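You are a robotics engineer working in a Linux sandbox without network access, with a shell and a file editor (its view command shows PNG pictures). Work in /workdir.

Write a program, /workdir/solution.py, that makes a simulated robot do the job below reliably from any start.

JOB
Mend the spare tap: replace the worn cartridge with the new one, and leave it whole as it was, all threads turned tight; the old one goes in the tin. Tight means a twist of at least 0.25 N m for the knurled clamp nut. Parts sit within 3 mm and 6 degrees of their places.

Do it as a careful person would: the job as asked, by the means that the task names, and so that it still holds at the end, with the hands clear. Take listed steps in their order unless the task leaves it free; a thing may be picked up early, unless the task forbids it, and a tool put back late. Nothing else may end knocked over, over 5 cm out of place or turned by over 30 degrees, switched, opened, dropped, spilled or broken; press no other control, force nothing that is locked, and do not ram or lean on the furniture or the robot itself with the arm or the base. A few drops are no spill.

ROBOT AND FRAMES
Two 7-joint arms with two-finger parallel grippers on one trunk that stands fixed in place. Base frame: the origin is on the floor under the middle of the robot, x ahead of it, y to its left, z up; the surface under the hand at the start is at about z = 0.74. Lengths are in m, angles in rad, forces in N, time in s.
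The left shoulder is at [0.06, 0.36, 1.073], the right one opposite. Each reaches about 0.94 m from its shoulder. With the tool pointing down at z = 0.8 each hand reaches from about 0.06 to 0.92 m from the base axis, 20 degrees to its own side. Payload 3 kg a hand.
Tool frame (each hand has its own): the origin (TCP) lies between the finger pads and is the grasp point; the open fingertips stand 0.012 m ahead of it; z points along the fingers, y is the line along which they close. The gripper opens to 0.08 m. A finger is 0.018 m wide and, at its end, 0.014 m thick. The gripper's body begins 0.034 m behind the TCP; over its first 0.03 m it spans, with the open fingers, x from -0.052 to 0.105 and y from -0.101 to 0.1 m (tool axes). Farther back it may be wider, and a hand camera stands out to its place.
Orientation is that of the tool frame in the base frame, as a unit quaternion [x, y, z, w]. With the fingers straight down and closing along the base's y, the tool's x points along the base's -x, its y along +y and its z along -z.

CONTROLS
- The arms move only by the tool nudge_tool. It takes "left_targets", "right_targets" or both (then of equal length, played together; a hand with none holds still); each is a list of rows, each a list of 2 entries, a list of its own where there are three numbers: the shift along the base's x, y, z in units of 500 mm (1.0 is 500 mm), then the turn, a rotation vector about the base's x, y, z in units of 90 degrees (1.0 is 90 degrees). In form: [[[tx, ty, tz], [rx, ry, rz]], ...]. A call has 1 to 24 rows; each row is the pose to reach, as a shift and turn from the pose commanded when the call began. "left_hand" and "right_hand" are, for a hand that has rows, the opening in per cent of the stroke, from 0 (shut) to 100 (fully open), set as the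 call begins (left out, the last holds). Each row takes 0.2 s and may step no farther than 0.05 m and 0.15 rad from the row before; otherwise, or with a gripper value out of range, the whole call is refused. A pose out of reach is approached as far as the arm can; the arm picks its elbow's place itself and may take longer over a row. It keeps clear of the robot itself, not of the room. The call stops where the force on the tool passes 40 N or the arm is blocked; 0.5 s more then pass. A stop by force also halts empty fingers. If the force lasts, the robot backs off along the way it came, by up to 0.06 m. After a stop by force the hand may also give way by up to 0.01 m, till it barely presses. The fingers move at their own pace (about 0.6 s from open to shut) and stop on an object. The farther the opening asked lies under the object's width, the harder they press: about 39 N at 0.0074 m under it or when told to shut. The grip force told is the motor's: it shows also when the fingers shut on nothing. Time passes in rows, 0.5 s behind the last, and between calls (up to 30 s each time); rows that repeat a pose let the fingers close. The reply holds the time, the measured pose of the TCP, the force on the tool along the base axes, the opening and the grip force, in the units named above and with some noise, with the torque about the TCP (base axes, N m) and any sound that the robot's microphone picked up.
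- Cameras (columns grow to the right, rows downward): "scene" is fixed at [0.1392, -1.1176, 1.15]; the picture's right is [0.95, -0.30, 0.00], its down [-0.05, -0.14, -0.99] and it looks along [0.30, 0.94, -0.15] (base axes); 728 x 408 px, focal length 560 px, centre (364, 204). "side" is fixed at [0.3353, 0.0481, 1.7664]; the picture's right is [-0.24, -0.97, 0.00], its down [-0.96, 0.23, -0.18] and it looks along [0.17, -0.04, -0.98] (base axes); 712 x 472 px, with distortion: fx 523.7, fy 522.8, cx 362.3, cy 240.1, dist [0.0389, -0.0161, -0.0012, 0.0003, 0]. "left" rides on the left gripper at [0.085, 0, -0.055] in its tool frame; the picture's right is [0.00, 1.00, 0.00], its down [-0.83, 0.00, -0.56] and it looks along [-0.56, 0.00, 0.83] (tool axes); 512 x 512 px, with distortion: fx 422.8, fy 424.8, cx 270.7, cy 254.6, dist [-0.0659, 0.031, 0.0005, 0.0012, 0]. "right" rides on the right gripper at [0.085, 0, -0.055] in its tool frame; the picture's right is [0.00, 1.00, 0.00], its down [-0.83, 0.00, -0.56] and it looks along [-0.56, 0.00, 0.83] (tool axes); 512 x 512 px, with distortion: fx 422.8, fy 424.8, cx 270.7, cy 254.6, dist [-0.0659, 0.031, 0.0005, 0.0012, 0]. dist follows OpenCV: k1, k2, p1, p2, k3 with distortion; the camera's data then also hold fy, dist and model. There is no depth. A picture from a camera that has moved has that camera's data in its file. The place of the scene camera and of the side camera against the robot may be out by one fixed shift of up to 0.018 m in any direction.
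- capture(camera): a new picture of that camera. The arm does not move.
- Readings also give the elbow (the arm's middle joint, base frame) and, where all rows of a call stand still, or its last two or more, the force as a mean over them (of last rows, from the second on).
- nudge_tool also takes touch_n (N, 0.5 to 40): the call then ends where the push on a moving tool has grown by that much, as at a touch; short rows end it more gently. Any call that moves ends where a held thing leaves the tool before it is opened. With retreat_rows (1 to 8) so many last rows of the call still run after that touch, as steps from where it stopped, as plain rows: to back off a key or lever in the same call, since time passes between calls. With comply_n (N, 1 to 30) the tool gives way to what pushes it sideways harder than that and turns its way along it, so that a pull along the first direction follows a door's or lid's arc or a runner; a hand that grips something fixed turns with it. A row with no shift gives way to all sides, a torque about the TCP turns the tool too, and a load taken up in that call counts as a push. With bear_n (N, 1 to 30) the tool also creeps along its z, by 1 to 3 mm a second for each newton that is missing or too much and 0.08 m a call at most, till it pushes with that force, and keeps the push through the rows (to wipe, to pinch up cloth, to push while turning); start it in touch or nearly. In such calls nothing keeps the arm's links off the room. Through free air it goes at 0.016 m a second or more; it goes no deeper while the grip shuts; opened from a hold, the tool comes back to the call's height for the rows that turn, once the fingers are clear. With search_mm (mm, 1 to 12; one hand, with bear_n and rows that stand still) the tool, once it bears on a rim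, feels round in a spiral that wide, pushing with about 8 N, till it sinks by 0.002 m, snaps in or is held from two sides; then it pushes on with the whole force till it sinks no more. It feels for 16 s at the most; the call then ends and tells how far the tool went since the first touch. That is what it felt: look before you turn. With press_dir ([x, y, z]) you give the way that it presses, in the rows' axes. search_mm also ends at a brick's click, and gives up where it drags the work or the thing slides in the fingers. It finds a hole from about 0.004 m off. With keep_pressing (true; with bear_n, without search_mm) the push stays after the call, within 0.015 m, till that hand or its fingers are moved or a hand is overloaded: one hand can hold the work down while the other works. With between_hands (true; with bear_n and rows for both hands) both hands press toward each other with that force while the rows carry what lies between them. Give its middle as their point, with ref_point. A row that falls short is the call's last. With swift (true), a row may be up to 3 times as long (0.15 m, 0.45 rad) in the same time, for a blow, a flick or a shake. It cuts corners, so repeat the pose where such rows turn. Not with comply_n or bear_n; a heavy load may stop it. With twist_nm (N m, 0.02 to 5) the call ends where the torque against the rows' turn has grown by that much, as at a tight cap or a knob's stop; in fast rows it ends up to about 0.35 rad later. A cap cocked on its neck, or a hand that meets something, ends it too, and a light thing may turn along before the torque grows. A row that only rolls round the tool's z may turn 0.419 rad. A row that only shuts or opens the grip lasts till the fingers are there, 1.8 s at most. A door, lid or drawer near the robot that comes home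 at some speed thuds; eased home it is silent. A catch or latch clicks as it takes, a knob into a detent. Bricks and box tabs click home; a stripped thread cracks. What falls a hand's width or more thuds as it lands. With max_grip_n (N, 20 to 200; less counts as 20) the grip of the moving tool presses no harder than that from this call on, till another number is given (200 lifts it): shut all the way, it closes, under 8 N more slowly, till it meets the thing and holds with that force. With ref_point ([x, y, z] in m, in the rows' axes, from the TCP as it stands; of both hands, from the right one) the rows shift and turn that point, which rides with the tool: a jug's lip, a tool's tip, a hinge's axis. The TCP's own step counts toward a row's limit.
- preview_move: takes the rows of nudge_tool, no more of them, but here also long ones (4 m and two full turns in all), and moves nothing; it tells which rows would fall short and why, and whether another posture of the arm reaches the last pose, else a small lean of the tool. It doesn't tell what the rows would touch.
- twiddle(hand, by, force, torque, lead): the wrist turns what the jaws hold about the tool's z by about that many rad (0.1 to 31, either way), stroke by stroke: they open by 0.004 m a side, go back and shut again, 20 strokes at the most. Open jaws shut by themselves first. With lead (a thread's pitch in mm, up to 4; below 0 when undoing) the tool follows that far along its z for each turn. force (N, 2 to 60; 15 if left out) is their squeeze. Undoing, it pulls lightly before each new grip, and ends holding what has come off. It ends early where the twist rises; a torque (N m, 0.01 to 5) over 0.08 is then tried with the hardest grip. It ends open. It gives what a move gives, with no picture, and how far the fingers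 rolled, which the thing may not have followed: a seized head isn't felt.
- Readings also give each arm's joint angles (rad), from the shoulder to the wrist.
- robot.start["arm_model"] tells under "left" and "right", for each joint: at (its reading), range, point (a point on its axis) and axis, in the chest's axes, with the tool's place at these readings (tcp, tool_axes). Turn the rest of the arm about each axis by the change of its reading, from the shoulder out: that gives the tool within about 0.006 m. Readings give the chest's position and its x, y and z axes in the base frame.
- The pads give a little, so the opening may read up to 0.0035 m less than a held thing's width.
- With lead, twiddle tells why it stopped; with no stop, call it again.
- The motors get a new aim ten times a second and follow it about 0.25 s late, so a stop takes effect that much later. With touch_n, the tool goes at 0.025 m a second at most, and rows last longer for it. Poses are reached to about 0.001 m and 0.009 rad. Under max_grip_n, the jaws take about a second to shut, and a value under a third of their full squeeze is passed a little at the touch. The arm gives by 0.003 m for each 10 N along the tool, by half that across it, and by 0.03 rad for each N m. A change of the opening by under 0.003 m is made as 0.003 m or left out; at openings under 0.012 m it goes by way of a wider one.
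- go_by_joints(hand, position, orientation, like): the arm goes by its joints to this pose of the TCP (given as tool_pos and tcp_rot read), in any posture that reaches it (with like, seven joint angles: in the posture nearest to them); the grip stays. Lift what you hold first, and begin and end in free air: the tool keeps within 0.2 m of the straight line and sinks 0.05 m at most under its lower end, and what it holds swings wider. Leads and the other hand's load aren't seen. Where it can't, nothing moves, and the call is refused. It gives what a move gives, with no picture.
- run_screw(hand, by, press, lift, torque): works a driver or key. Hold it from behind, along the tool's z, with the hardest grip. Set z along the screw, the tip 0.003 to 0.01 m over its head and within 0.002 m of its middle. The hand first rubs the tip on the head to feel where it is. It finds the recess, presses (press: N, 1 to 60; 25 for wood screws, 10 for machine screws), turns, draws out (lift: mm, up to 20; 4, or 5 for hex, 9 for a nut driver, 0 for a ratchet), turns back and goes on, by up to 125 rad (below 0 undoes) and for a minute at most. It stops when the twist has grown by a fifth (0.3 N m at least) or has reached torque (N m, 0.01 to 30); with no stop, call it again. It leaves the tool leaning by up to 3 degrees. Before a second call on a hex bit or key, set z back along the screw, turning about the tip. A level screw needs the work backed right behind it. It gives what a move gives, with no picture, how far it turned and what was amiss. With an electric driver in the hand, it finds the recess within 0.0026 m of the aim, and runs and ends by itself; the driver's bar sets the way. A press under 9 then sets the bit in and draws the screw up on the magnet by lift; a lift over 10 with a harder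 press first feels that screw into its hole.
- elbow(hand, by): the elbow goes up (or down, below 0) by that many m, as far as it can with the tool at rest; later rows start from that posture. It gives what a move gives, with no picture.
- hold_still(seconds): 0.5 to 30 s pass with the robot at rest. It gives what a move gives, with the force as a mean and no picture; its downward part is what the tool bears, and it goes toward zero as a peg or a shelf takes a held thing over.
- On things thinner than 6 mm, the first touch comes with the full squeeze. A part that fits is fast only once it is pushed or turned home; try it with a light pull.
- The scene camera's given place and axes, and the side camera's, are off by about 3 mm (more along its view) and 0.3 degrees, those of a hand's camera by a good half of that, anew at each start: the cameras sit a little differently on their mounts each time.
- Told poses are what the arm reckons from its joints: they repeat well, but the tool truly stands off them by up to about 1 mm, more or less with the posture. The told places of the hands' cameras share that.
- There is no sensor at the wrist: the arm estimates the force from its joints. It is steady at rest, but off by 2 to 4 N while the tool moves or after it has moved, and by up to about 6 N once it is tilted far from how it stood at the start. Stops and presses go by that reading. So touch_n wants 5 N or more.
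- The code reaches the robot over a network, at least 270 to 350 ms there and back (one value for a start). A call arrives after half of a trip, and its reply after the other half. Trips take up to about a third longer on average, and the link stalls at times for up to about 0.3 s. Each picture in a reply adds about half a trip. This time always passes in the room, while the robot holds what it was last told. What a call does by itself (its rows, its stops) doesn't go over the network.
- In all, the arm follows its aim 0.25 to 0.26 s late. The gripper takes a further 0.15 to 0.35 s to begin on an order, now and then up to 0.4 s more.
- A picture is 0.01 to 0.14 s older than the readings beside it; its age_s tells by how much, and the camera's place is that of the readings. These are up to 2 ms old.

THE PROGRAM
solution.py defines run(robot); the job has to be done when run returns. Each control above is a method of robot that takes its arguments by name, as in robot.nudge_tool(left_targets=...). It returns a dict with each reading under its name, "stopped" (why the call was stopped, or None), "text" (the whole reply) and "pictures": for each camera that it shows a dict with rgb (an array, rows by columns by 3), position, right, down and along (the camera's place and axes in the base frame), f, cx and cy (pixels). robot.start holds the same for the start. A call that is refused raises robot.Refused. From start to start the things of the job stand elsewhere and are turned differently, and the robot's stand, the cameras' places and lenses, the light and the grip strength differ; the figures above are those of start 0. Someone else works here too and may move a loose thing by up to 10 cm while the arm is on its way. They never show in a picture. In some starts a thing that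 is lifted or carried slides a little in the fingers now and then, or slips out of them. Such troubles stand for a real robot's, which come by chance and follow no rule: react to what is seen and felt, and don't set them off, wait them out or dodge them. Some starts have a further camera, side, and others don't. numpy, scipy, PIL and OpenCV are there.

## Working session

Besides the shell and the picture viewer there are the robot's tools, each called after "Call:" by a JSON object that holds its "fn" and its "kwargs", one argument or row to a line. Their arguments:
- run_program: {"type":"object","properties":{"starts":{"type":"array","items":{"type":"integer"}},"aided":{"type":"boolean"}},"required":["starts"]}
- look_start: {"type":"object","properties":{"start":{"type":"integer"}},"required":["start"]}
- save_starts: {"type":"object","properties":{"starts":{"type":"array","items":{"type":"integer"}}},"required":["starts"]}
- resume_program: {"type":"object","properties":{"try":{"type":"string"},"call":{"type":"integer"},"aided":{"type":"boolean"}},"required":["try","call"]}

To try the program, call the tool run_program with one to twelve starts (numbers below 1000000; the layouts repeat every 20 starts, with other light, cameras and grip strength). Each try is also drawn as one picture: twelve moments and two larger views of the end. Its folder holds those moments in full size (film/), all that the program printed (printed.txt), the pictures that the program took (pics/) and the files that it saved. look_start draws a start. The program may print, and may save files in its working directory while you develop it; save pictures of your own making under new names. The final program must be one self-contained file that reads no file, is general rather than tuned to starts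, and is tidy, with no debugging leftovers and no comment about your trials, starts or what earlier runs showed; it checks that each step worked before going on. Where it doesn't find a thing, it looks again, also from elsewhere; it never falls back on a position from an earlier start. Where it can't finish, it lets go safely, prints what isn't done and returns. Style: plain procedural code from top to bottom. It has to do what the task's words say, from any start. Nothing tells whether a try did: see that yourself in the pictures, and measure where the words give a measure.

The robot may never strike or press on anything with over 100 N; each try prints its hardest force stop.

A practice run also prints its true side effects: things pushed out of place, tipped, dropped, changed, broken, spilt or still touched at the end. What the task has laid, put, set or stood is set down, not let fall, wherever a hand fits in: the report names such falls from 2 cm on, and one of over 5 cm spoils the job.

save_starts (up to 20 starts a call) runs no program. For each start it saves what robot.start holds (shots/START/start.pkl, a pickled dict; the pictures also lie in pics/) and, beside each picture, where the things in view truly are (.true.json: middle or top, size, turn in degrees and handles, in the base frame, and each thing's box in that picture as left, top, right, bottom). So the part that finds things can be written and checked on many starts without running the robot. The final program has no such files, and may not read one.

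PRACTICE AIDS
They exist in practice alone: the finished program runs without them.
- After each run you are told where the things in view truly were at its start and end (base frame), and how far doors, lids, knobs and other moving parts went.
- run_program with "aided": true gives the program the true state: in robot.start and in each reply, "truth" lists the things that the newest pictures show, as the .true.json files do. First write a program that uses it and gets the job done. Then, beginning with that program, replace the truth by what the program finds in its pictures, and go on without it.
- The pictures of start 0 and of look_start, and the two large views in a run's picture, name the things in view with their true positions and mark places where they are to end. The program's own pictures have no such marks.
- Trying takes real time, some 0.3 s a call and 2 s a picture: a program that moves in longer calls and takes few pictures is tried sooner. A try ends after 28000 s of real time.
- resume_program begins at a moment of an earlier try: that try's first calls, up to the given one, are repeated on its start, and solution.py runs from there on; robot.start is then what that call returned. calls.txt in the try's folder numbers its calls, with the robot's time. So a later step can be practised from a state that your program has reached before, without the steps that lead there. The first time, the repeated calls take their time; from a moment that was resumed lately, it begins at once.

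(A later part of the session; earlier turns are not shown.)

Call:
{"fn": "run_program", "kwargs": {
  "starts": [60,61,62,63,64,65,66,67,68,69,70,71],
  "aided": true
}}

```text
start 60: the program ran to its end; ended at 830 s after 446 calls; force stops 0; side effects: none; picture: runs/038_start60/film.png
truly, at the start (base frame, m): new cartridge middle [0.429, -0.037, 0.776], turned -151.0 degrees; dome cover middle [0.533, -0.05, 0.842], turned -90.0 degrees; spare tap lever middle [0.5, -0.05, 0.876], turned -90.0 degrees; scrap tray top [0.642, 0.069, 0.744], turned -91.0 degrees; swivel spout middle [0.48, 0.232, 0.825], turned -90.0 degrees; filter housing middle [0.623, 0.24, 0.798], turned -90.0 degrees; filter housing middle [0.623, 0.33, 0.798], turned -90.0 degrees; filter housing middle [0.623, 0.42, 0.798], turned -90.0 degrees; spout holder middle [0.498, 0.232, 0.751], turned -90.0 degrees
truly, at the end (base frame, m): new cartridge middle [0.533, -0.05, 0.841], turned -152.0 degrees; dome cover middle [0.533, -0.05, 0.842], turned -90.0 degrees; spare tap lever middle [0.5, -0.05, 0.876], turned -90.0 degrees; worn cartridge middle [0.643, 0.071, 0.78], turned -175.0 degrees; scrap tray top [0.642, 0.069, 0.744], turned -91.0 degrees; swivel spout middle [0.48, 0.232, 0.825], turned -90.0 degrees; centring ring middle [0.383, 0.4, 0.746], turned -90.0 degrees; centring ring middle [0.383, 0.322, 0.746], turned -90.0 degrees; housing seal middle [0.383, 0.501, 0.743], turned -90.0 degrees; filter base middle [0.503, 0.46, 0.763], turned -90.0 degrees; centring ring middle [0.383, 0.244, 0.746], turned -90.0 degrees; filter housing middle [0.623, 0.42, 0.798], turned -90.0 degrees; filter housing middle [0.623, 0.33, 0.798], turned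 -90.0 degrees; housing seal middle [0.383, 0.588, 0.743], turned -90.0 degrees; spout holder middle [0.498, 0.232, 0.751], turned -90.0 degrees; brown pizza box left lid wing middle [0.579, -0.49, 0.741], turned to 0.0 degrees (shut 90.0, open 0.0)
truly, parts that move: brown pizza box left lid wing turns from 90 (shut) to 0 (open) degrees: 0 at the start, 0 to 0 on the way, 0 at the end; brown pizza box lid flap turns from 90 (shut) to 0 (open) degrees: 0 at the start, 0 to 0 on the way, 0 at the end; brown pizza box lid turns from 90 (shut) to 0 (open) degrees: 0 at the start, 0 to 0 on the way, 0 at the end; brown pizza box right lid wing turns from 90 (shut) to 0 (open) degrees: 0 at the start, 0 to 0 on the way, 0 at the end
The lever slipped from the fingers.
The tap is mended, and the worn cartridge is in the tin.

start 61: the program ran to its end; ended at 2097 s after 1300 calls; force stops 0; side effects: none; picture: runs/038_start61/film.png
truly, at the start (base frame, m): new cartridge middle [0.664, 0.03, 0.776], turned 111.0 degrees; dome cover middle [0.583, -0.05, 0.842], turned -90.0 degrees; spare tap lever middle [0.55, -0.05, 0.876], turned -90.0 degrees; scrap tray top [0.514, 0.106, 0.744], turned -175.0 degrees; swivel spout middle [0.53, 0.232, 0.825], turned -90.0 degrees; filter housing middle [0.673, 0.24, 0.798], turned -90.0 degrees; spout holder middle [0.548, 0.232, 0.751], turned -90.0 degrees; tin middle [0.514, 0.106, 0.753], turned -175.0 degrees; centring ring middle [0.433, 0.244, 0.746], turned -90.0 degrees; filter housing middle [0.673, 0.33, 0.798], turned -90.0 degrees; centring ring middle [0.433, 0.322, 0.746], turned -90.0 degrees; centring ring middle [0.433, 0.4, 0.746], turned -90.0 degrees; filter housing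 middle [0.673, 0.42, 0.798], turned -90.0 degrees; filter base middle [0.553, 0.46, 0.763], turned -90.0 degrees; brown pizza box lid flap middle [0.735, -0.381, 0.741], turned to 0.0 degrees (shut 90.0, open 0.0); brown pizza box left lid wing middle [0.629, -0.49, 0.741], turned to 0.0 degrees (shut 90.0, open 0.0)
truly, at the end (base frame, m): new cartridge middle [0.583, -0.049, 0.841], turned -111.0 degrees; dome cover middle [0.583, -0.05, 0.842], turned -90.0 degrees; spare tap lever middle [0.55, -0.05, 0.876], turned -90.0 degrees; worn cartridge middle [0.513, 0.105, 0.78], turned -66.0 degrees; scrap tray top [0.514, 0.106, 0.744], turned -175.0 degrees; centring ring middle [0.433, 0.4, 0.746], turned -90.0 degrees; centring ring middle [0.433, 0.322, 0.746], turned -90.0 degrees; swivel spout middle [0.53, 0.232, 0.825], turned -90.0 degrees; housing seal middle [0.433, 0.501, 0.743], turned -90.0 degrees; centring ring middle [0.433, 0.244, 0.746], turned -90.0 degrees; filter base middle [0.553, 0.46, 0.763], turned -90.0 degrees; housing seal middle [0.433, 0.588, 0.743], turned -90.0 degrees; filter housing middle [0.673, 0.42, 0.798], turned -90.0 degrees; spout holder middle [0.548, 0.232, 0.751], turned -90.0 degrees; filter housing middle [0.673, 0.33, 0.798], turned -90.0 degrees; housing seal middle [0.433, 0.675, 0.743], turned -90.0 degrees
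truly, parts that move: brown pizza box lid flap turns from 90 (shut) to 0 (open) degrees: 0 at the start, 0 to 0 on the way, 0 at the end; brown pizza box left lid wing turns from 90 (shut) to 0 (open) degrees: 0 at the start, 0 to 0 on the way, 0 at the end; brown pizza box lid turns from 90 (shut) to 0 (open) degrees: 0 at the start, 0 to 0 on the way, 0 at the end
The lever slipped from the fingers.
The dome cover slipped from the fingers.
The new cartridge slipped from the fingers.
The new cartridge slipped from the fingers.
The tap is mended, and the worn cartridge is in the tin.

start 62: the program ran to its end; ended at 739 s after 405 calls; force stops 0; side effects: none; picture: runs/038_start62/film.png
truly, at the start (base frame, m): new cartridge middle [0.535, 0.18, 0.776], turned 178.0 degrees; dome cover middle [0.483, 0.05, 0.842], turned -90.0 degrees; spare tap lever middle [0.45, 0.05, 0.876], turned -90.0 degrees; scrap tray top [0.548, -0.085, 0.744], turned -90.0 degrees; swivel spout middle [0.431, 0.332, 0.825], turned -90.0 degrees; filter housing middle [0.573, 0.34, 0.798], turned -90.0 degrees; filter housing middle [0.573, 0.43, 0.798], turned -90.0 degrees; tin middle [0.548, -0.085, 0.753], turned -90.0 degrees; brown pizza box lid flap middle [0.635, -0.281, 0.741], turned to 0.0 degrees (shut 90.0, open 0.0); spout holder middle [0.448, 0.332, 0.751], turned -90.0 degrees; leaflet middle [0.792, 0.109, 0.873], turned -87.0 degrees; brown pizza box left lid wing middle [0.528, -0.39, 0.741], turned to 0.0 degrees (shut 90.0, open 0.0); filter housing middle [0.573, 0.52, 0.798], turned -90.0 degrees; brown pizza box lid middle [0.635, -0.393, 0.741], turned to 0.0 degrees (shut 90.0, open 0.0)
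truly, at the end (base frame, m): new cartridge middle [0.483, 0.05, 0.841], turned 178.0 degrees; dome cover middle [0.483, 0.05, 0.842], turned -89.0 degrees; spare tap lever middle [0.45, 0.05, 0.876], turned -90.0 degrees; worn cartridge middle [0.547, -0.084, 0.78], turned -86.0 degrees; scrap tray top [0.548, -0.085, 0.744], turned -90.0 degrees; swivel spout middle [0.431, 0.332, 0.825], turned -90.0 degrees; centring ring middle [0.333, 0.422, 0.746], turned -90.0 degrees; centring ring middle [0.333, 0.344, 0.746], turned -90.0 degrees; filter housing middle [0.573, 0.43, 0.798], turned -90.0 degrees; centring ring middle [0.333, 0.5, 0.746], turned -90.0 degrees; filter housing middle [0.573, 0.34, 0.798], turned -90.0 degrees; spout holder middle [0.448, 0.332, 0.751], turned -90.0 degrees; filter housing middle [0.573, 0.52, 0.798], turned -90.0 degrees; filter base middle [0.453, 0.56, 0.763], turned -90.0 degrees; brown pizza box left lid wing middle [0.528, -0.39, 0.741], turned to 0.0 degrees (shut 90.0, open 0.0); brown pizza box left back ear middle [0.519, -0.51, 0.741], turned to 0.0 degrees (shut 90.0, open 0.0)
truly, parts that move: brown pizza box lid flap turns from 90 (shut) to 0 (open) degrees: 0 at the start, 0 to 0 on the way, 0 at the end; brown pizza box left lid wing turns from 90 (shut) to 0 (open) degrees: 0 at the start, 0 to 0 on the way, 0 at the end; brown pizza box lid turns from 90 (shut) to 0 (open) degrees: 0 at the start, 0 to 0 on the way, 0 at the end; brown pizza box left back ear turns from 90 (shut) to 0 (open) degrees: 0 at the start, 0 to 0 on the way, 0 at the end; brown pizza box back wall turns from 90 (shut) to 0 (open) degrees: -0 at the start, -0 to -0 on the way, -0 at the end; brown pizza box left side turns from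 90 (shut) to 0 (open) degrees: 0 at the start, 0 to 0 on the way, 0 at the end; brown pizza box right lid wing turns from 90 (shut) to 0 (open) degrees: 0 at the start, 0 to 0 on the way, 0 at the end
The tap is mended, and the worn cartridge is in the tin.

start 63: the program ran to its end; ended at 749 s after 436 calls; force stops 0; side effects: none; picture: runs/038_start63/film.png
truly, at the start (base frame, m): new cartridge middle [0.541, 0.124, 0.776], turned 71.0 degrees; dome cover middle [0.483, 0.0, 0.842], turned -90.0 degrees; spare tap lever middle [0.45, 0.0, 0.876], turned -90.0 degrees; scrap tray top [0.548, -0.135, 0.744], turned -90.0 degrees; tin middle [0.548, -0.135, 0.753], turned -90.0 degrees; brown pizza box lid flap middle [0.635, -0.331, 0.741], turned to 0.0 degrees (shut 90.0, open 0.0); leaflet middle [0.792, -0.005, 0.873], turned -98.0 degrees; filter housing middle [0.573, 0.29, 0.798], turned -90.0 degrees; swivel spout middle [0.43, 0.282, 0.825], turned -90.0 degrees; filter housing middle [0.573, 0.38, 0.798], turned -90.0 degrees; brown pizza box lid middle [0.635, -0.443, 0.741], turned to 0.0 degrees (shut 90.0, open 0.0); brown pizza box left lid wing middle [0.529, -0.44, 0.741], turned to 0.0 degrees (shut 90.0, open 0.0); filter housing middle [0.573, 0.47, 0.798], turned -90.0 degrees; brown pizza box right lid wing middle [0.742, -0.44, 0.741], turned to 0.0 degrees (shut 90.0, open 0.0); spout holder middle [0.448, 0.282, 0.751], turned -90.0 degrees
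truly, at the end (base frame, m): new cartridge middle [0.483, 0.0, 0.841], turned 69.0 degrees; knurled clamp nut middle [0.483, 0.0, 0.839], turned -140.0 degrees; dome cover middle [0.483, 0.0, 0.842], turned -90.0 degrees; spare tap lever middle [0.45, 0.0, 0.876], turned -90.0 degrees; worn cartridge middle [0.545, -0.136, 0.78], turned -102.0 degrees; scrap tray top [0.548, -0.135, 0.744], turned -90.0 degrees; swivel spout middle [0.43, 0.282, 0.825], turned -90.0 degrees; centring ring middle [0.333, 0.372, 0.746], turned -90.0 degrees; centring ring middle [0.333, 0.45, 0.746], turned -90.0 degrees; filter housing middle [0.573, 0.38, 0.798], turned -90.0 degrees; centring ring middle [0.333, 0.294, 0.746], turned -90.0 degrees; filter base middle [0.453, 0.51, 0.763], turned -90.0 degrees; filter housing middle [0.573, 0.29, 0.798], turned -90.0 degrees; spout holder middle [0.448, 0.282, 0.751], turned -90.0 degrees; housing seal middle [0.333, 0.551, 0.743], turned -90.0 degrees; brown pizza box left lid wing middle [0.529, -0.44, 0.741], turned to 0.0 degrees (shut 90.0, open 0.0)
truly, parts that move: brown pizza box lid flap turns from 90 (shut) to 0 (open) degrees: 0 at the start, 0 to 0 on the way, 0 at the end; brown pizza box lid turns from 90 (shut) to 0 (open) degrees: 0 at the start, 0 to 0 on the way, 0 at the end; brown pizza box left lid wing turns from 90 (shut) to 0 (open) degrees: 0 at the start, 0 to 0 on the way, 0 at the end; brown pizza box right lid wing turns from 90 (shut) to 0 (open) degrees: 0 at the start, 0 to 0 on the way, 0 at the end; brown pizza box left back ear turns from 90 (shut) to 0 (open) degrees: 0 at the start, 0 to 0 on the way, 0 at the end
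The tap is mended, and the worn cartridge is in the tin.

start 64: the program ran to its end; ended at 907 s after 541 calls; force stops 0; side effects: none; picture: runs/038_start64/film.png
truly, at the start (base frame, m): new cartridge middle [0.489, -0.05, 0.776], turned -16.0 degrees; dome cover middle [0.533, 0.05, 0.842], turned -90.0 degrees; spare tap lever middle [0.5, 0.05, 0.876], turned -90.0 degrees; scrap tray top [0.598, -0.085, 0.744], turned -90.0 degrees; filter housing middle [0.623, 0.34, 0.798], turned -90.0 degrees; swivel spout middle [0.481, 0.332, 0.825], turned -90.0 degrees; tin middle [0.598, -0.085, 0.753], turned -90.0 degrees; filter housing middle [0.623, 0.43, 0.798], turned -90.0 degrees; leaflet middle [0.863, 0.069, 0.873], turned -86.0 degrees; spout holder middle [0.498, 0.332, 0.751], turned -90.0 degrees; brown pizza box lid flap middle [0.685, -0.281, 0.741], turned to 0.0 degrees (shut 90.0, open 0.0); brown pizza box left lid wing middle [0.578, -0.39, 0.741], turned to 0.0 degrees (shut 90.0, open 0.0); filter housing middle [0.623, 0.52, 0.798], turned -90.0 degrees; brown pizza box lid middle [0.685, -0.393, 0.741], turned to 0.0 degrees (shut 90.0, open 0.0); centring ring middle [0.383, 0.344, 0.746], turned -90.0 degrees
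truly, at the end (base frame, m): new cartridge middle [0.533, 0.05, 0.841], turned -16.0 degrees; dome cover middle [0.533, 0.05, 0.842], turned -91.0 degrees; spare tap lever middle [0.5, 0.05, 0.876], turned -90.0 degrees; worn cartridge middle [0.599, -0.086, 0.78], turned -93.0 degrees; scrap tray top [0.598, -0.085, 0.744], turned -90.0 degrees; swivel spout middle [0.481, 0.332, 0.825], turned -90.0 degrees; centring ring middle [0.383, 0.422, 0.746], turned -90.0 degrees; centring ring middle [0.383, 0.344, 0.746], turned -90.0 degrees; centring ring middle [0.383, 0.5, 0.746], turned -90.0 degrees; spout holder middle [0.498, 0.332, 0.751], turned -90.0 degrees; filter housing middle [0.623, 0.43, 0.798], turned -90.0 degrees; filter housing middle [0.623, 0.34, 0.798], turned -90.0 degrees; filter base middle [0.503, 0.56, 0.763], turned -90.0 degrees; housing seal middle [0.383, 0.601, 0.743], turned -90.0 degrees; filter housing middle [0.623, 0.52, 0.798], turned -90.0 degrees; brown pizza box left lid wing middle [0.578, -0.39, 0.741], turned to 0.0 degrees (shut 90.0, open 0.0)
truly, parts that move: brown pizza box lid flap turns from 90 (shut) to 0 (open) degrees: 0 at the start, 0 to 0 on the way, 0 at the end; brown pizza box left lid wing turns from 90 (shut) to 0 (open) degrees: 0 at the start, 0 to 0 on the way, 0 at the end; brown pizza box lid turns from 90 (shut) to 0 (open) degrees: 0 at the start, 0 to 0 on the way, 0 at the end; brown pizza box left back ear turns from 90 (shut) to 0 (open) degrees: 0 at the start, 0 to 0 on the way, 0 at the end; brown pizza box right lid wing turns from 90 (shut) to 0 (open) degrees: 0 at the start, 0 to 0 on the way, 0 at the end
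The lever slipped from the fingers.
The tap is mended, and the worn cartridge is in the tin.

start 65: the program ran to its end; ended at 838 s after 470 calls; force stops 0; side effects: none; picture: runs/038_start65/film.png
truly, at the start (base frame, m): new cartridge middle [0.347, -0.05, 0.776], turned 147.0 degrees; dome cover middle [0.533, 0.0, 0.842], turned -90.0 degrees; spare tap lever middle [0.5, 0.0, 0.876], turned -90.0 degrees; scrap tray top [0.534, 0.119, 0.744], turned -168.0 degrees; swivel spout middle [0.481, 0.282, 0.825], turned -90.0 degrees; filter housing middle [0.623, 0.29, 0.798], turned -90.0 degrees; filter housing middle [0.623, 0.38, 0.798], turned -90.0 degrees; tin middle [0.534, 0.119, 0.753], turned -168.0 degrees; leaflet middle [0.772, -0.007, 0.873], turned -86.0 degrees; spout holder middle [0.498, 0.282, 0.751], turned -90.0 degrees; brown pizza box lid flap middle [0.685, -0.331, 0.741], turned to 0.0 degrees (shut 90.0, open 0.0); brown pizza box left lid wing middle [0.578, -0.44, 0.741], turned to 0.0 degrees (shut 90.0, open 0.0)
truly, at the end (base frame, m): new cartridge middle [0.533, 0.0, 0.841], turned 148.0 degrees; dome cover middle [0.533, 0.0, 0.842], turned -90.0 degrees; spare tap lever middle [0.5, 0.0, 0.876], turned -90.0 degrees; worn cartridge middle [0.534, 0.119, 0.78], turned -109.0 degrees; scrap tray top [0.534, 0.119, 0.744], turned -168.0 degrees; swivel spout middle [0.481, 0.282, 0.825], turned -90.0 degrees; centring ring middle [0.383, 0.372, 0.746], turned -90.0 degrees; centring ring middle [0.383, 0.45, 0.746], turned -90.0 degrees; centring ring middle [0.383, 0.294, 0.746], turned -90.0 degrees; housing seal middle [0.383, 0.551, 0.743], turned -90.0 degrees; filter base middle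 [0.503, 0.51, 0.763], turned -90.0 degrees; filter housing middle [0.623, 0.38, 0.798], turned -90.0 degrees; spout holder middle [0.498, 0.282, 0.751], turned -90.0 degrees; filter housing middle [0.623, 0.47, 0.798], turned -90.0 degrees; filter housing middle [0.623, 0.29, 0.798], turned -90.0 degrees; brown pizza box left lid wing middle [0.578, -0.44, 0.741], turned to 0.0 degrees (shut 90.0, open 0.0)
truly, parts that move: brown pizza box lid flap turns from 90 (shut) to 0 (open) degrees: 0 at the start, 0 to 0 on the way, 0 at the end; brown pizza box left lid wing turns from 90 (shut) to 0 (open) degrees: 0 at the start, 0 to 0 on the way, 0 at the end
The worn cartridge slipped from the fingers.
The tap is mended, and the worn cartridge is in the tin.

start 66: the program ran to its end; ended at 674 s after 385 calls; force stops 0; side effects: none; picture: runs/038_start66/film.png
truly, at the start (base frame, m): new cartridge middle [0.631, -0.012, 0.776], turned -133.0 degrees; dome cover middle [0.533, -0.1, 0.842], turned -90.0 degrees; spare tap lever middle [0.5, -0.1, 0.876], turned -90.0 degrees; scrap tray top [0.598, -0.235, 0.744], turned -90.0 degrees; tin middle [0.598, -0.235, 0.753], turned -90.0 degrees; filter housing middle [0.623, 0.19, 0.798], turned -90.0 degrees; swivel spout middle [0.48, 0.182, 0.825], turned -90.0 degrees; filter housing middle [0.623, 0.28, 0.798], turned -90.0 degrees; brown pizza box lid flap middle [0.685, -0.431, 0.741], turned to 0.0 degrees (shut 90.0, open 0.0); filter housing middle [0.623, 0.37, 0.798], turned -90.0 degrees; brown pizza box left lid wing middle [0.579, -0.54, 0.741], turned to 0.0 degrees (shut 90.0, open 0.0); leaflet middle [0.866, -0.056, 0.873], turned -89.0 degrees; leaflet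 middle [0.817, 0.41, 0.873], turned -90.0 degrees; spout holder middle [0.498, 0.182, 0.751], turned -90.0 degrees
truly, at the end (base frame, m): new cartridge middle [0.533, -0.1, 0.841], turned -133.0 degrees; dome cover middle [0.533, -0.1, 0.842], turned -90.0 degrees; spare tap lever middle [0.5, -0.1, 0.876], turned -90.0 degrees; worn cartridge middle [0.598, -0.237, 0.78], turned 163.0 degrees; scrap tray top [0.598, -0.235, 0.744], turned -90.0 degrees; centring ring middle [0.383, 0.35, 0.746], turned -90.0 degrees; housing seal middle [0.383, 0.451, 0.743], turned -90.0 degrees; filter base middle [0.503, 0.41, 0.763], turned -90.0 degrees; centring ring middle [0.383, 0.272, 0.746], turned -90.0 degrees; swivel spout middle [0.48, 0.182, 0.825], turned -90.0 degrees; housing seal middle [0.383, 0.538, 0.743], turned -90.0 degrees; filter housing middle [0.623, 0.37, 0.798], turned -90.0 degrees; centring ring middle [0.383, 0.194, 0.746], turned -90.0 degrees; filter housing middle [0.623, 0.28, 0.798], turned -90.0 degrees; carbon cartridge middle [0.623, 0.487, 0.795], turned -90.0 degrees; housing seal middle [0.383, 0.625, 0.743], turned -90.0 degrees
truly, parts that move: brown pizza box lid flap turns from 90 (shut) to 0 (open) degrees: 0 at the start, 0 to 0 on the way, 0 at the end; brown pizza box left lid wing turns from 90 (shut) to 0 (open) degrees: 0 at the start, 0 to 0 on the way, 0 at the end; brown pizza box lid turns from 90 (shut) to 0 (open) degrees: 0 at the start, 0 to 0 on the way, 0 at the end
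The tap is mended, and the worn cartridge is in the tin.

start 67: the program ran to its end; ended at 2283 s after 1465 calls; force stops 0; side effects: none; picture: runs/038_start67/film.png
truly, at the start (base frame, m): new cartridge middle [0.608, 0.23, 0.776], turned -172.0 degrees; dome cover middle [0.533, 0.05, 0.842], turned -90.0 degrees; spare tap lever middle [0.5, 0.05, 0.876], turned -90.0 degrees; scrap tray top [0.598, -0.085, 0.744], turned -90.0 degrees; swivel spout middle [0.48, 0.332, 0.825], turned -90.0 degrees; filter housing middle [0.623, 0.34, 0.798], turned -90.0 degrees; brown pizza box lid flap middle [0.685, -0.281, 0.741], turned to 0.0 degrees (shut 90.0, open 0.0); filter housing middle [0.623, 0.43, 0.798], turned -90.0 degrees; tin middle [0.598, -0.085, 0.753], turned -90.0 degrees; spout holder middle [0.498, 0.332, 0.751], turned -90.0 degrees; brown pizza box lid middle [0.685, -0.393, 0.741], turned to 0.0 degrees (shut 90.0, open 0.0); brown pizza box left lid wing middle [0.578, -0.39, 0.741], turned to 0.0 degrees (shut 90.0, open 0.0); filter housing middle [0.623, 0.52, 0.798], turned -90.0 degrees; brown pizza box right lid wing middle [0.792, -0.39, 0.741], turned to 0.0 degrees (shut 90.0, open 0.0); centring ring middle [0.383, 0.344, 0.746], turned -90.0 degrees; leaflet middle [0.837, 0.06, 0.873], turned -77.0 degrees
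truly, at the end (base frame, m): new cartridge middle [0.533, 0.05, 0.841], turned -147.0 degrees; dome cover middle [0.533, 0.05, 0.842], turned -90.0 degrees; spare tap lever middle [0.5, 0.05, 0.876], turned -90.0 degrees; worn cartridge middle [0.599, -0.083, 0.78], turned -148.0 degrees; scrap tray top [0.598, -0.085, 0.744], turned -90.0 degrees; swivel spout middle [0.48, 0.332, 0.825], turned -90.0 degrees; centring ring middle [0.383, 0.422, 0.746], turned -90.0 degrees; centring ring middle [0.383, 0.344, 0.746], turned -90.0 degrees; centring ring middle [0.383, 0.5, 0.746], turned -90.0 degrees; spout holder middle [0.498, 0.332, 0.751], turned -90.0 degrees; filter housing middle [0.623, 0.43, 0.798], turned -90.0 degrees; filter housing middle [0.623, 0.34, 0.798], turned -90.0 degrees; filter base middle [0.503, 0.56, 0.763], turned -90.0 degrees; housing seal middle [0.383, 0.601, 0.743], turned -90.0 degrees; filter housing middle [0.623, 0.52, 0.798], turned -90.0 degrees; brown pizza box left lid wing middle [0.578, -0.39, 0.741], turned to 0.0 degrees (shut 90.0, open 0.0)
truly, parts that move: brown pizza box lid flap turns from 90 (shut) to 0 (open) degrees: 0 at the start, 0 to 0 on the way, 0 at the end; brown pizza box lid turns from 90 (shut) to 0 (open) degrees: 0 at the start, 0 to 0 on the way, 0 at the end; brown pizza box left lid wing turns from 90 (shut) to 0 (open) degrees: 0 at the start, 0 to 0 on the way, 0 at the end; brown pizza box right lid wing turns from 90 (shut) to 0 (open) degrees: 0 at the start, 0 to 0 on the way, 0 at the end; brown pizza box left back ear turns from 90 (shut) to 0 (open) degrees: 0 at the start, 0 to 0 on the way, 0 at the end
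The lever slipped from the fingers.
The new cartridge slipped from the fingers.
The lever slipped from the fingers.
The tap is mended, and the worn cartridge is in the tin.

start 68: the program ran to its end; ended at 799 s after 446 calls; force stops 0; side effects: none; picture: runs/038_start68/film.png
truly, at the start (base frame, m): new cartridge middle [0.564, 0.115, 0.776], turned -42.0 degrees; dome cover middle [0.483, 0.05, 0.842], turned -90.0 degrees; spare tap lever middle [0.45, 0.05, 0.876], turned -90.0 degrees; scrap tray top [0.429, 0.219, 0.744], turned -115.0 degrees; swivel spout middle [0.43, 0.332, 0.825], turned -90.0 degrees; filter housing middle [0.573, 0.34, 0.798], turned -90.0 degrees; filter housing middle [0.573, 0.43, 0.798], turned -90.0 degrees; filter housing middle [0.573, 0.52, 0.798], turned -90.0 degrees; spout holder middle [0.448, 0.332, 0.751], turned -90.0 degrees; tin middle [0.429, 0.219, 0.753], turned -115.0 degrees; leaflet middle [0.766, 0.56, 0.873], turned -90.0 degrees
truly, at the end (base frame, m): new cartridge middle [0.483, 0.05, 0.841], turned -43.0 degrees; dome cover middle [0.483, 0.05, 0.842], turned 170.0 degrees; spare tap lever middle [0.45, 0.05, 0.876], turned -90.0 degrees; worn cartridge middle [0.429, 0.219, 0.78], turned 14.0 degrees; scrap tray top [0.429, 0.219, 0.744], turned -115.0 degrees; swivel spout middle [0.43, 0.332, 0.825], turned -90.0 degrees; centring ring middle [0.333, 0.422, 0.746], turned -90.0 degrees; centring ring middle [0.333, 0.344, 0.746], turned -90.0 degrees; filter housing middle [0.573, 0.43, 0.798], turned -90.0 degrees; centring ring middle [0.333, 0.5, 0.746], turned -90.0 degrees; filter housing middle [0.573, 0.34, 0.798], turned -90.0 degrees; spout holder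 middle [0.448, 0.332, 0.751], turned -90.0 degrees; filter housing middle [0.573, 0.52, 0.798], turned -90.0 degrees; filter base middle [0.453, 0.56, 0.763], turned -90.0 degrees; brown pizza box left lid wing middle [0.528, -0.39, 0.741], turned to 0.0 degrees (shut 90.0, open 0.0); tin middle [0.429, 0.219, 0.753], turned -115.0 degrees
truly, parts that move: brown pizza box left lid wing turns from 90 (shut) to 0 (open) degrees: 0 at the start, 0 to 0 on the way, 0 at the end; brown pizza box lid flap turns from 90 (shut) to 0 (open) degrees: 0 at the start, 0 to 0 on the way, 0 at the end; brown pizza box left back ear turns from 90 (shut) to 0 (open) degrees: 0 at the start, 0 to 0 on the way, 0 at the end; brown pizza box lid turns from 90 (shut) to 0 (open) degrees: 0 at the start, 0 to 0 on the way, 0 at the end; brown pizza box left side turns from 90 (shut) to 0 (open) degrees: 0 at the start, 0 to 0 on the way, 0 at the end; brown pizza box back wall turns from 90 (shut) to 0 (open) degrees: -0 at the start, -0 to -0 on the way, -0 at the end; brown pizza box right lid wing turns from 90 (shut) to 0 (open) degrees: 0 at the start, 0 to 0 on the way, 0 at the end
The tap is mended, and the worn cartridge is in the tin.

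start 69: the program ran to its end; ended at 910 s after 517 calls; force stops 0; side effects: none; picture: runs/038_start69/film.png
truly, at the start (base frame, m): new cartridge middle [0.508, 0.205, 0.776], turned 115.0 degrees; dome cover middle [0.483, 0.05, 0.842], turned -90.0 degrees; spare tap lever middle [0.45, 0.05, 0.876], turned -90.0 degrees; scrap tray top [0.548, -0.085, 0.744], turned -90.0 degrees; filter housing middle [0.573, 0.34, 0.798], turned -90.0 degrees; swivel spout middle [0.431, 0.332, 0.825], turned -90.0 degrees; filter housing middle [0.573, 0.43, 0.798], turned -90.0 degrees; spout holder middle [0.448, 0.332, 0.751], turned -90.0 degrees; filter housing middle [0.573, 0.52, 0.798], turned -90.0 degrees; leaflet middle [0.776, 0.058, 0.873], turned -97.0 degrees; tin middle [0.548, -0.085, 0.753], turned -90.0 degrees; centring ring middle [0.333, 0.344, 0.746], turned -90.0 degrees; leaflet middle [0.767, 0.56, 0.873], turned -90.0 degrees; brown pizza box lid flap middle [0.635, -0.281, 0.741], turned to 0.0 degrees (shut 90.0, open 0.0)
truly, at the end (base frame, m): new cartridge middle [0.483, 0.05, 0.841], turned 115.0 degrees; dome cover middle [0.483, 0.05, 0.842], turned -90.0 degrees; spare tap lever middle [0.45, 0.05, 0.876], turned -90.0 degrees; worn cartridge middle [0.548, -0.085, 0.78], turned -69.0 degrees; scrap tray top [0.548, -0.085, 0.744], turned -90.0 degrees; swivel spout middle [0.431, 0.332, 0.825], turned -90.0 degrees; centring ring middle [0.333, 0.422, 0.746], turned -90.0 degrees; centring ring middle [0.333, 0.344, 0.746], turned -90.0 degrees; filter housing middle [0.573, 0.43, 0.798], turned -90.0 degrees; centring ring middle [0.333, 0.5, 0.746], turned -90.0 degrees; filter housing middle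 [0.573, 0.34, 0.798], turned -90.0 degrees; spout holder middle [0.448, 0.332, 0.751], turned -90.0 degrees; filter housing middle [0.573, 0.52, 0.798], turned -90.0 degrees; filter base middle [0.453, 0.56, 0.763], turned -90.0 degrees; brown pizza box left lid wing middle [0.528, -0.39, 0.741], turned to 0.0 degrees (shut 90.0, open 0.0); brown pizza box left back ear middle [0.519, -0.51, 0.741], turned to 0.0 degrees (shut 90.0, open 0.0)
truly, parts that move: brown pizza box lid flap turns from 90 (shut) to 0 (open) degrees: 0 at the start, 0 to 0 on the way, 0 at the end; brown pizza box left lid wing turns from 90 (shut) to 0 (open) degrees: 0 at the start, 0 to 0 on the way, 0 at the end; brown pizza box lid turns from 90 (shut) to 0 (open) degrees: 0 at the start, 0 to 0 on the way, 0 at the end; brown pizza box left side turns from 90 (shut) to 0 (open) degrees: 0 at the start, 0 to 0 on the way, 0 at the end; brown pizza box back wall turns from 90 (shut) to 0 (open) degrees: -0 at the start, -0 to -0 on the way, -0 at the end; brown pizza box right lid wing turns from 90 (shut) to 0 (open) degrees: 0 at the start, 0 to 0 on the way, 0 at the end; brown pizza box left back ear turns from 90 (shut) to 0 (open) degrees: 0 at the start, 0 to 0 on the way, 0 at the end
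The tap is mended, and the worn cartridge is in the tin.

start 70: the program ran to its end; ended at 800 s after 453 calls; force stops 0; side effects: none; picture: runs/038_start70/film.png
truly, at the start (base frame, m): new cartridge middle [0.495, 0.173, 0.776], turned 71.0 degrees; dome cover middle [0.483, 0.0, 0.842], turned -90.0 degrees; spare tap lever middle [0.45, 0.0, 0.876], turned -90.0 degrees; scrap tray top [0.548, -0.135, 0.744], turned -90.0 degrees; swivel spout middle [0.431, 0.282, 0.825], turned -90.0 degrees; filter housing middle [0.573, 0.29, 0.798], turned -90.0 degrees; tin middle [0.548, -0.135, 0.753], turned -90.0 degrees; filter housing middle [0.573, 0.38, 0.798], turned -90.0 degrees; spout holder middle [0.448, 0.282, 0.751], turned -90.0 degrees; centring ring middle [0.333, 0.294, 0.746], turned -90.0 degrees; brown pizza box lid flap middle [0.635, -0.331, 0.741], turned to 0.0 degrees (shut 90.0, open 0.0); leaflet middle [0.759, 0.016, 0.873], turned -82.0 degrees; filter housing middle [0.573, 0.47, 0.798], turned -90.0 degrees; centring ring middle [0.333, 0.372, 0.746], turned -90.0 degrees; brown pizza box left lid wing middle [0.528, -0.44, 0.741], turned to 0.0 degrees (shut 90.0, open 0.0); brown pizza box lid middle [0.635, -0.443, 0.741], turned to 0.0 degrees (shut 90.0, open 0.0)
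truly, at the end (base frame, m): new cartridge middle [0.483, 0.0, 0.841], turned 70.0 degrees; dome cover middle [0.483, 0.0, 0.842], turned -90.0 degrees; spare tap lever middle [0.45, 0.0, 0.876], turned -90.0 degrees; worn cartridge middle [0.548, -0.136, 0.78], turned -106.0 degrees; scrap tray top [0.548, -0.135, 0.744], turned -90.0 degrees; swivel spout middle [0.431, 0.282, 0.825], turned -90.0 degrees; centring ring middle [0.333, 0.372, 0.746], turned -90.0 degrees; centring ring middle [0.333, 0.45, 0.746], turned -90.0 degrees; filter housing middle [0.573, 0.38, 0.798], turned -90.0 degrees; centring ring middle [0.333, 0.294, 0.746], turned -90.0 degrees; filter housing middle [0.573, 0.47, 0.798], turned -90.0 degrees; filter base middle [0.453, 0.51, 0.763], turned -90.0 degrees; filter housing middle [0.573, 0.29, 0.798], turned -90.0 degrees; spout holder middle [0.448, 0.282, 0.751], turned -90.0 degrees; housing seal middle [0.333, 0.551, 0.743], turned -90.0 degrees; brown pizza box left lid wing middle [0.528, -0.44, 0.741], turned to 0.0 degrees (shut 90.0, open 0.0)
truly, parts that move: brown pizza box lid flap turns from 90 (shut) to 0 (open) degrees: 0 at the start, 0 to 0 on the way, 0 at the end; brown pizza box left lid wing turns from 90 (shut) to 0 (open) degrees: 0 at the start, 0 to 0 on the way, 0 at the end; brown pizza box lid turns from 90 (shut) to 0 (open) degrees: 0 at the start, 0 to 0 on the way, 0 at the end; brown pizza box left back ear turns from 90 (shut) to 0 (open) degrees: 0 at the start, 0 to 0 on the way, 0 at the end; brown pizza box right lid wing turns from 90 (shut) to 0 (open) degrees: 0 at the start, 0 to 0 on the way, 0 at the end
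The tap is mended, and the worn cartridge is in the tin.

start 71: the program ran to its end; ended at 926 s after 578 calls; force stops 0; side effects: none; picture: runs/038_start71/film.png
truly, at the start (base frame, m): new cartridge middle [0.423, 0.196, 0.776], turned 10.0 degrees; dome cover middle [0.483, 0.1, 0.842], turned -90.0 degrees; spare tap lever middle [0.45, 0.1, 0.876], turned -90.0 degrees; scrap tray top [0.548, -0.035, 0.744], turned -90.0 degrees; swivel spout middle [0.43, 0.382, 0.825], turned -90.0 degrees; filter housing middle [0.573, 0.39, 0.798], turned -90.0 degrees; filter housing middle [0.573, 0.48, 0.798], turned -90.0 degrees; brown pizza box lid flap middle [0.635, -0.231, 0.741], turned to 0.0 degrees (shut 90.0, open 0.0); tin middle [0.548, -0.035, 0.753], turned -90.0 degrees; filter housing middle [0.573, 0.57, 0.798], turned -90.0 degrees; spout holder middle [0.448, 0.382, 0.751], turned -90.0 degrees; brown pizza box left lid wing middle [0.528, -0.34, 0.741], turned to 0.0 degrees (shut 90.0, open 0.0); brown pizza box lid middle [0.635, -0.343, 0.741], turned to 0.0 degrees (shut 90.0, open 0.0); centring ring middle [0.333, 0.394, 0.746], turned -90.0 degrees; brown pizza box right lid wing middle [0.742, -0.34, 0.741], turned to 0.0 degrees (shut 90.0, open 0.0); centring ring middle [0.333, 0.472, 0.746], turned -90.0 degrees
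truly, at the end (base frame, m): new cartridge middle [0.483, 0.1, 0.841], turned -4.0 degrees; dome cover middle [0.483, 0.1, 0.842], turned -89.0 degrees; spare tap lever middle [0.45, 0.1, 0.876], turned -90.0 degrees; worn cartridge middle [0.548, -0.035, 0.78], turned -175.0 degrees; scrap tray top [0.548, -0.035, 0.744], turned -90.0 degrees; swivel spout middle [0.43, 0.382, 0.825], turned -90.0 degrees; centring ring middle [0.333, 0.394, 0.746], turned -90.0 degrees; centring ring middle [0.333, 0.472, 0.746], turned -90.0 degrees; filter housing middle [0.573, 0.39, 0.798], turned -90.0 degrees; spout holder middle [0.448, 0.382, 0.751], turned -90.0 degrees; filter housing middle [0.573, 0.48, 0.798], turned -90.0 degrees; centring ring middle [0.333, 0.55, 0.746], turned -90.0 degrees; brown pizza box left back ear middle [0.519, -0.46, 0.741], turned to 0.0 degrees (shut 90.0, open 0.0); brown pizza box left lid wing middle [0.528, -0.34, 0.741], turned to 0.0 degrees (shut 90.0, open 0.0); filter housing middle [0.573, 0.57, 0.798], turned -90.0 degrees; filter base middle [0.453, 0.61, 0.763], turned -90.0 degrees
truly, parts that move: brown pizza box lid flap turns from 90 (shut) to 0 (open) degrees: 0 at the start, 0 to 0 on the way, 0 at the end; brown pizza box left lid wing turns from 90 (shut) to 0 (open) degrees: 0 at the start, 0 to 0 on the way, 0 at the end; brown pizza box lid turns from 90 (shut) to 0 (open) degrees: 0 at the start, 0 to 0 on the way, 0 at the end; brown pizza box right lid wing turns from 90 (shut) to 0 (open) degrees: 0 at the start, 0 to 0 on the way, 0 at the end; brown pizza box left back ear turns from 90 (shut) to 0 (open) degrees: 0 at the start, 0 to 0 on the way, 0 at the end; brown pizza box back wall turns from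 90 (shut) to 0 (open) degrees: -0 at the start, -0 to -0 on the way, -0 at the end; brown pizza box left side turns from 90 (shut) to 0 (open) degrees: 0 at the start, 0 to 0 on the way, 0 at the end
The clamp nut slipped from the fingers.
The new cartridge slipped from the fingers.
The new cartridge slipped from the fingers.
The tap is mended, and the worn cartridge is in the tin.
```

```bash
cd /workdir && ls runs | tail -20 && cat build.sh && cat lg.sh && wc -l dev/main.py
```

```text
037_start102
037_start103
037_start104
037_start105
037_start106
037_start107
037_start108
037_start109
038_start60
038_start61
038_start62
038_start63
038_start64
038_start65
038_start66
038_start67
038_start68
038_start69
038_start70
038_start71
#!/bin/sh
# build.sh [extra files]: clean program plus add-ons
cd /workdir; cat dev/main.py "$@" > solution.py; python3 -c "import ast;ast.parse(open('solution.py').read())"; wc -l solution.py
#!/bin/sh
# lg.sh run : short story of a run
f=$(ls -d /workdir/runs/$1*)/log.txt
grep -E 'search|recover|hand_over|!!|False|^ > |fit_on|Error|File|clings.*True' $f | grep -vE 'reachable|, False\]|clings.*False|heard: (snap|pop) *$|< fit_on|torque grew' | sed -E 's/ +/ /g; s/mv (.) \[[^]]*\] e \[[^]]*\] \[[^]]*\]/mv \1/' | cut -c1-${2:-190} | head -${3:-40}
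1508 dev/main.py
```

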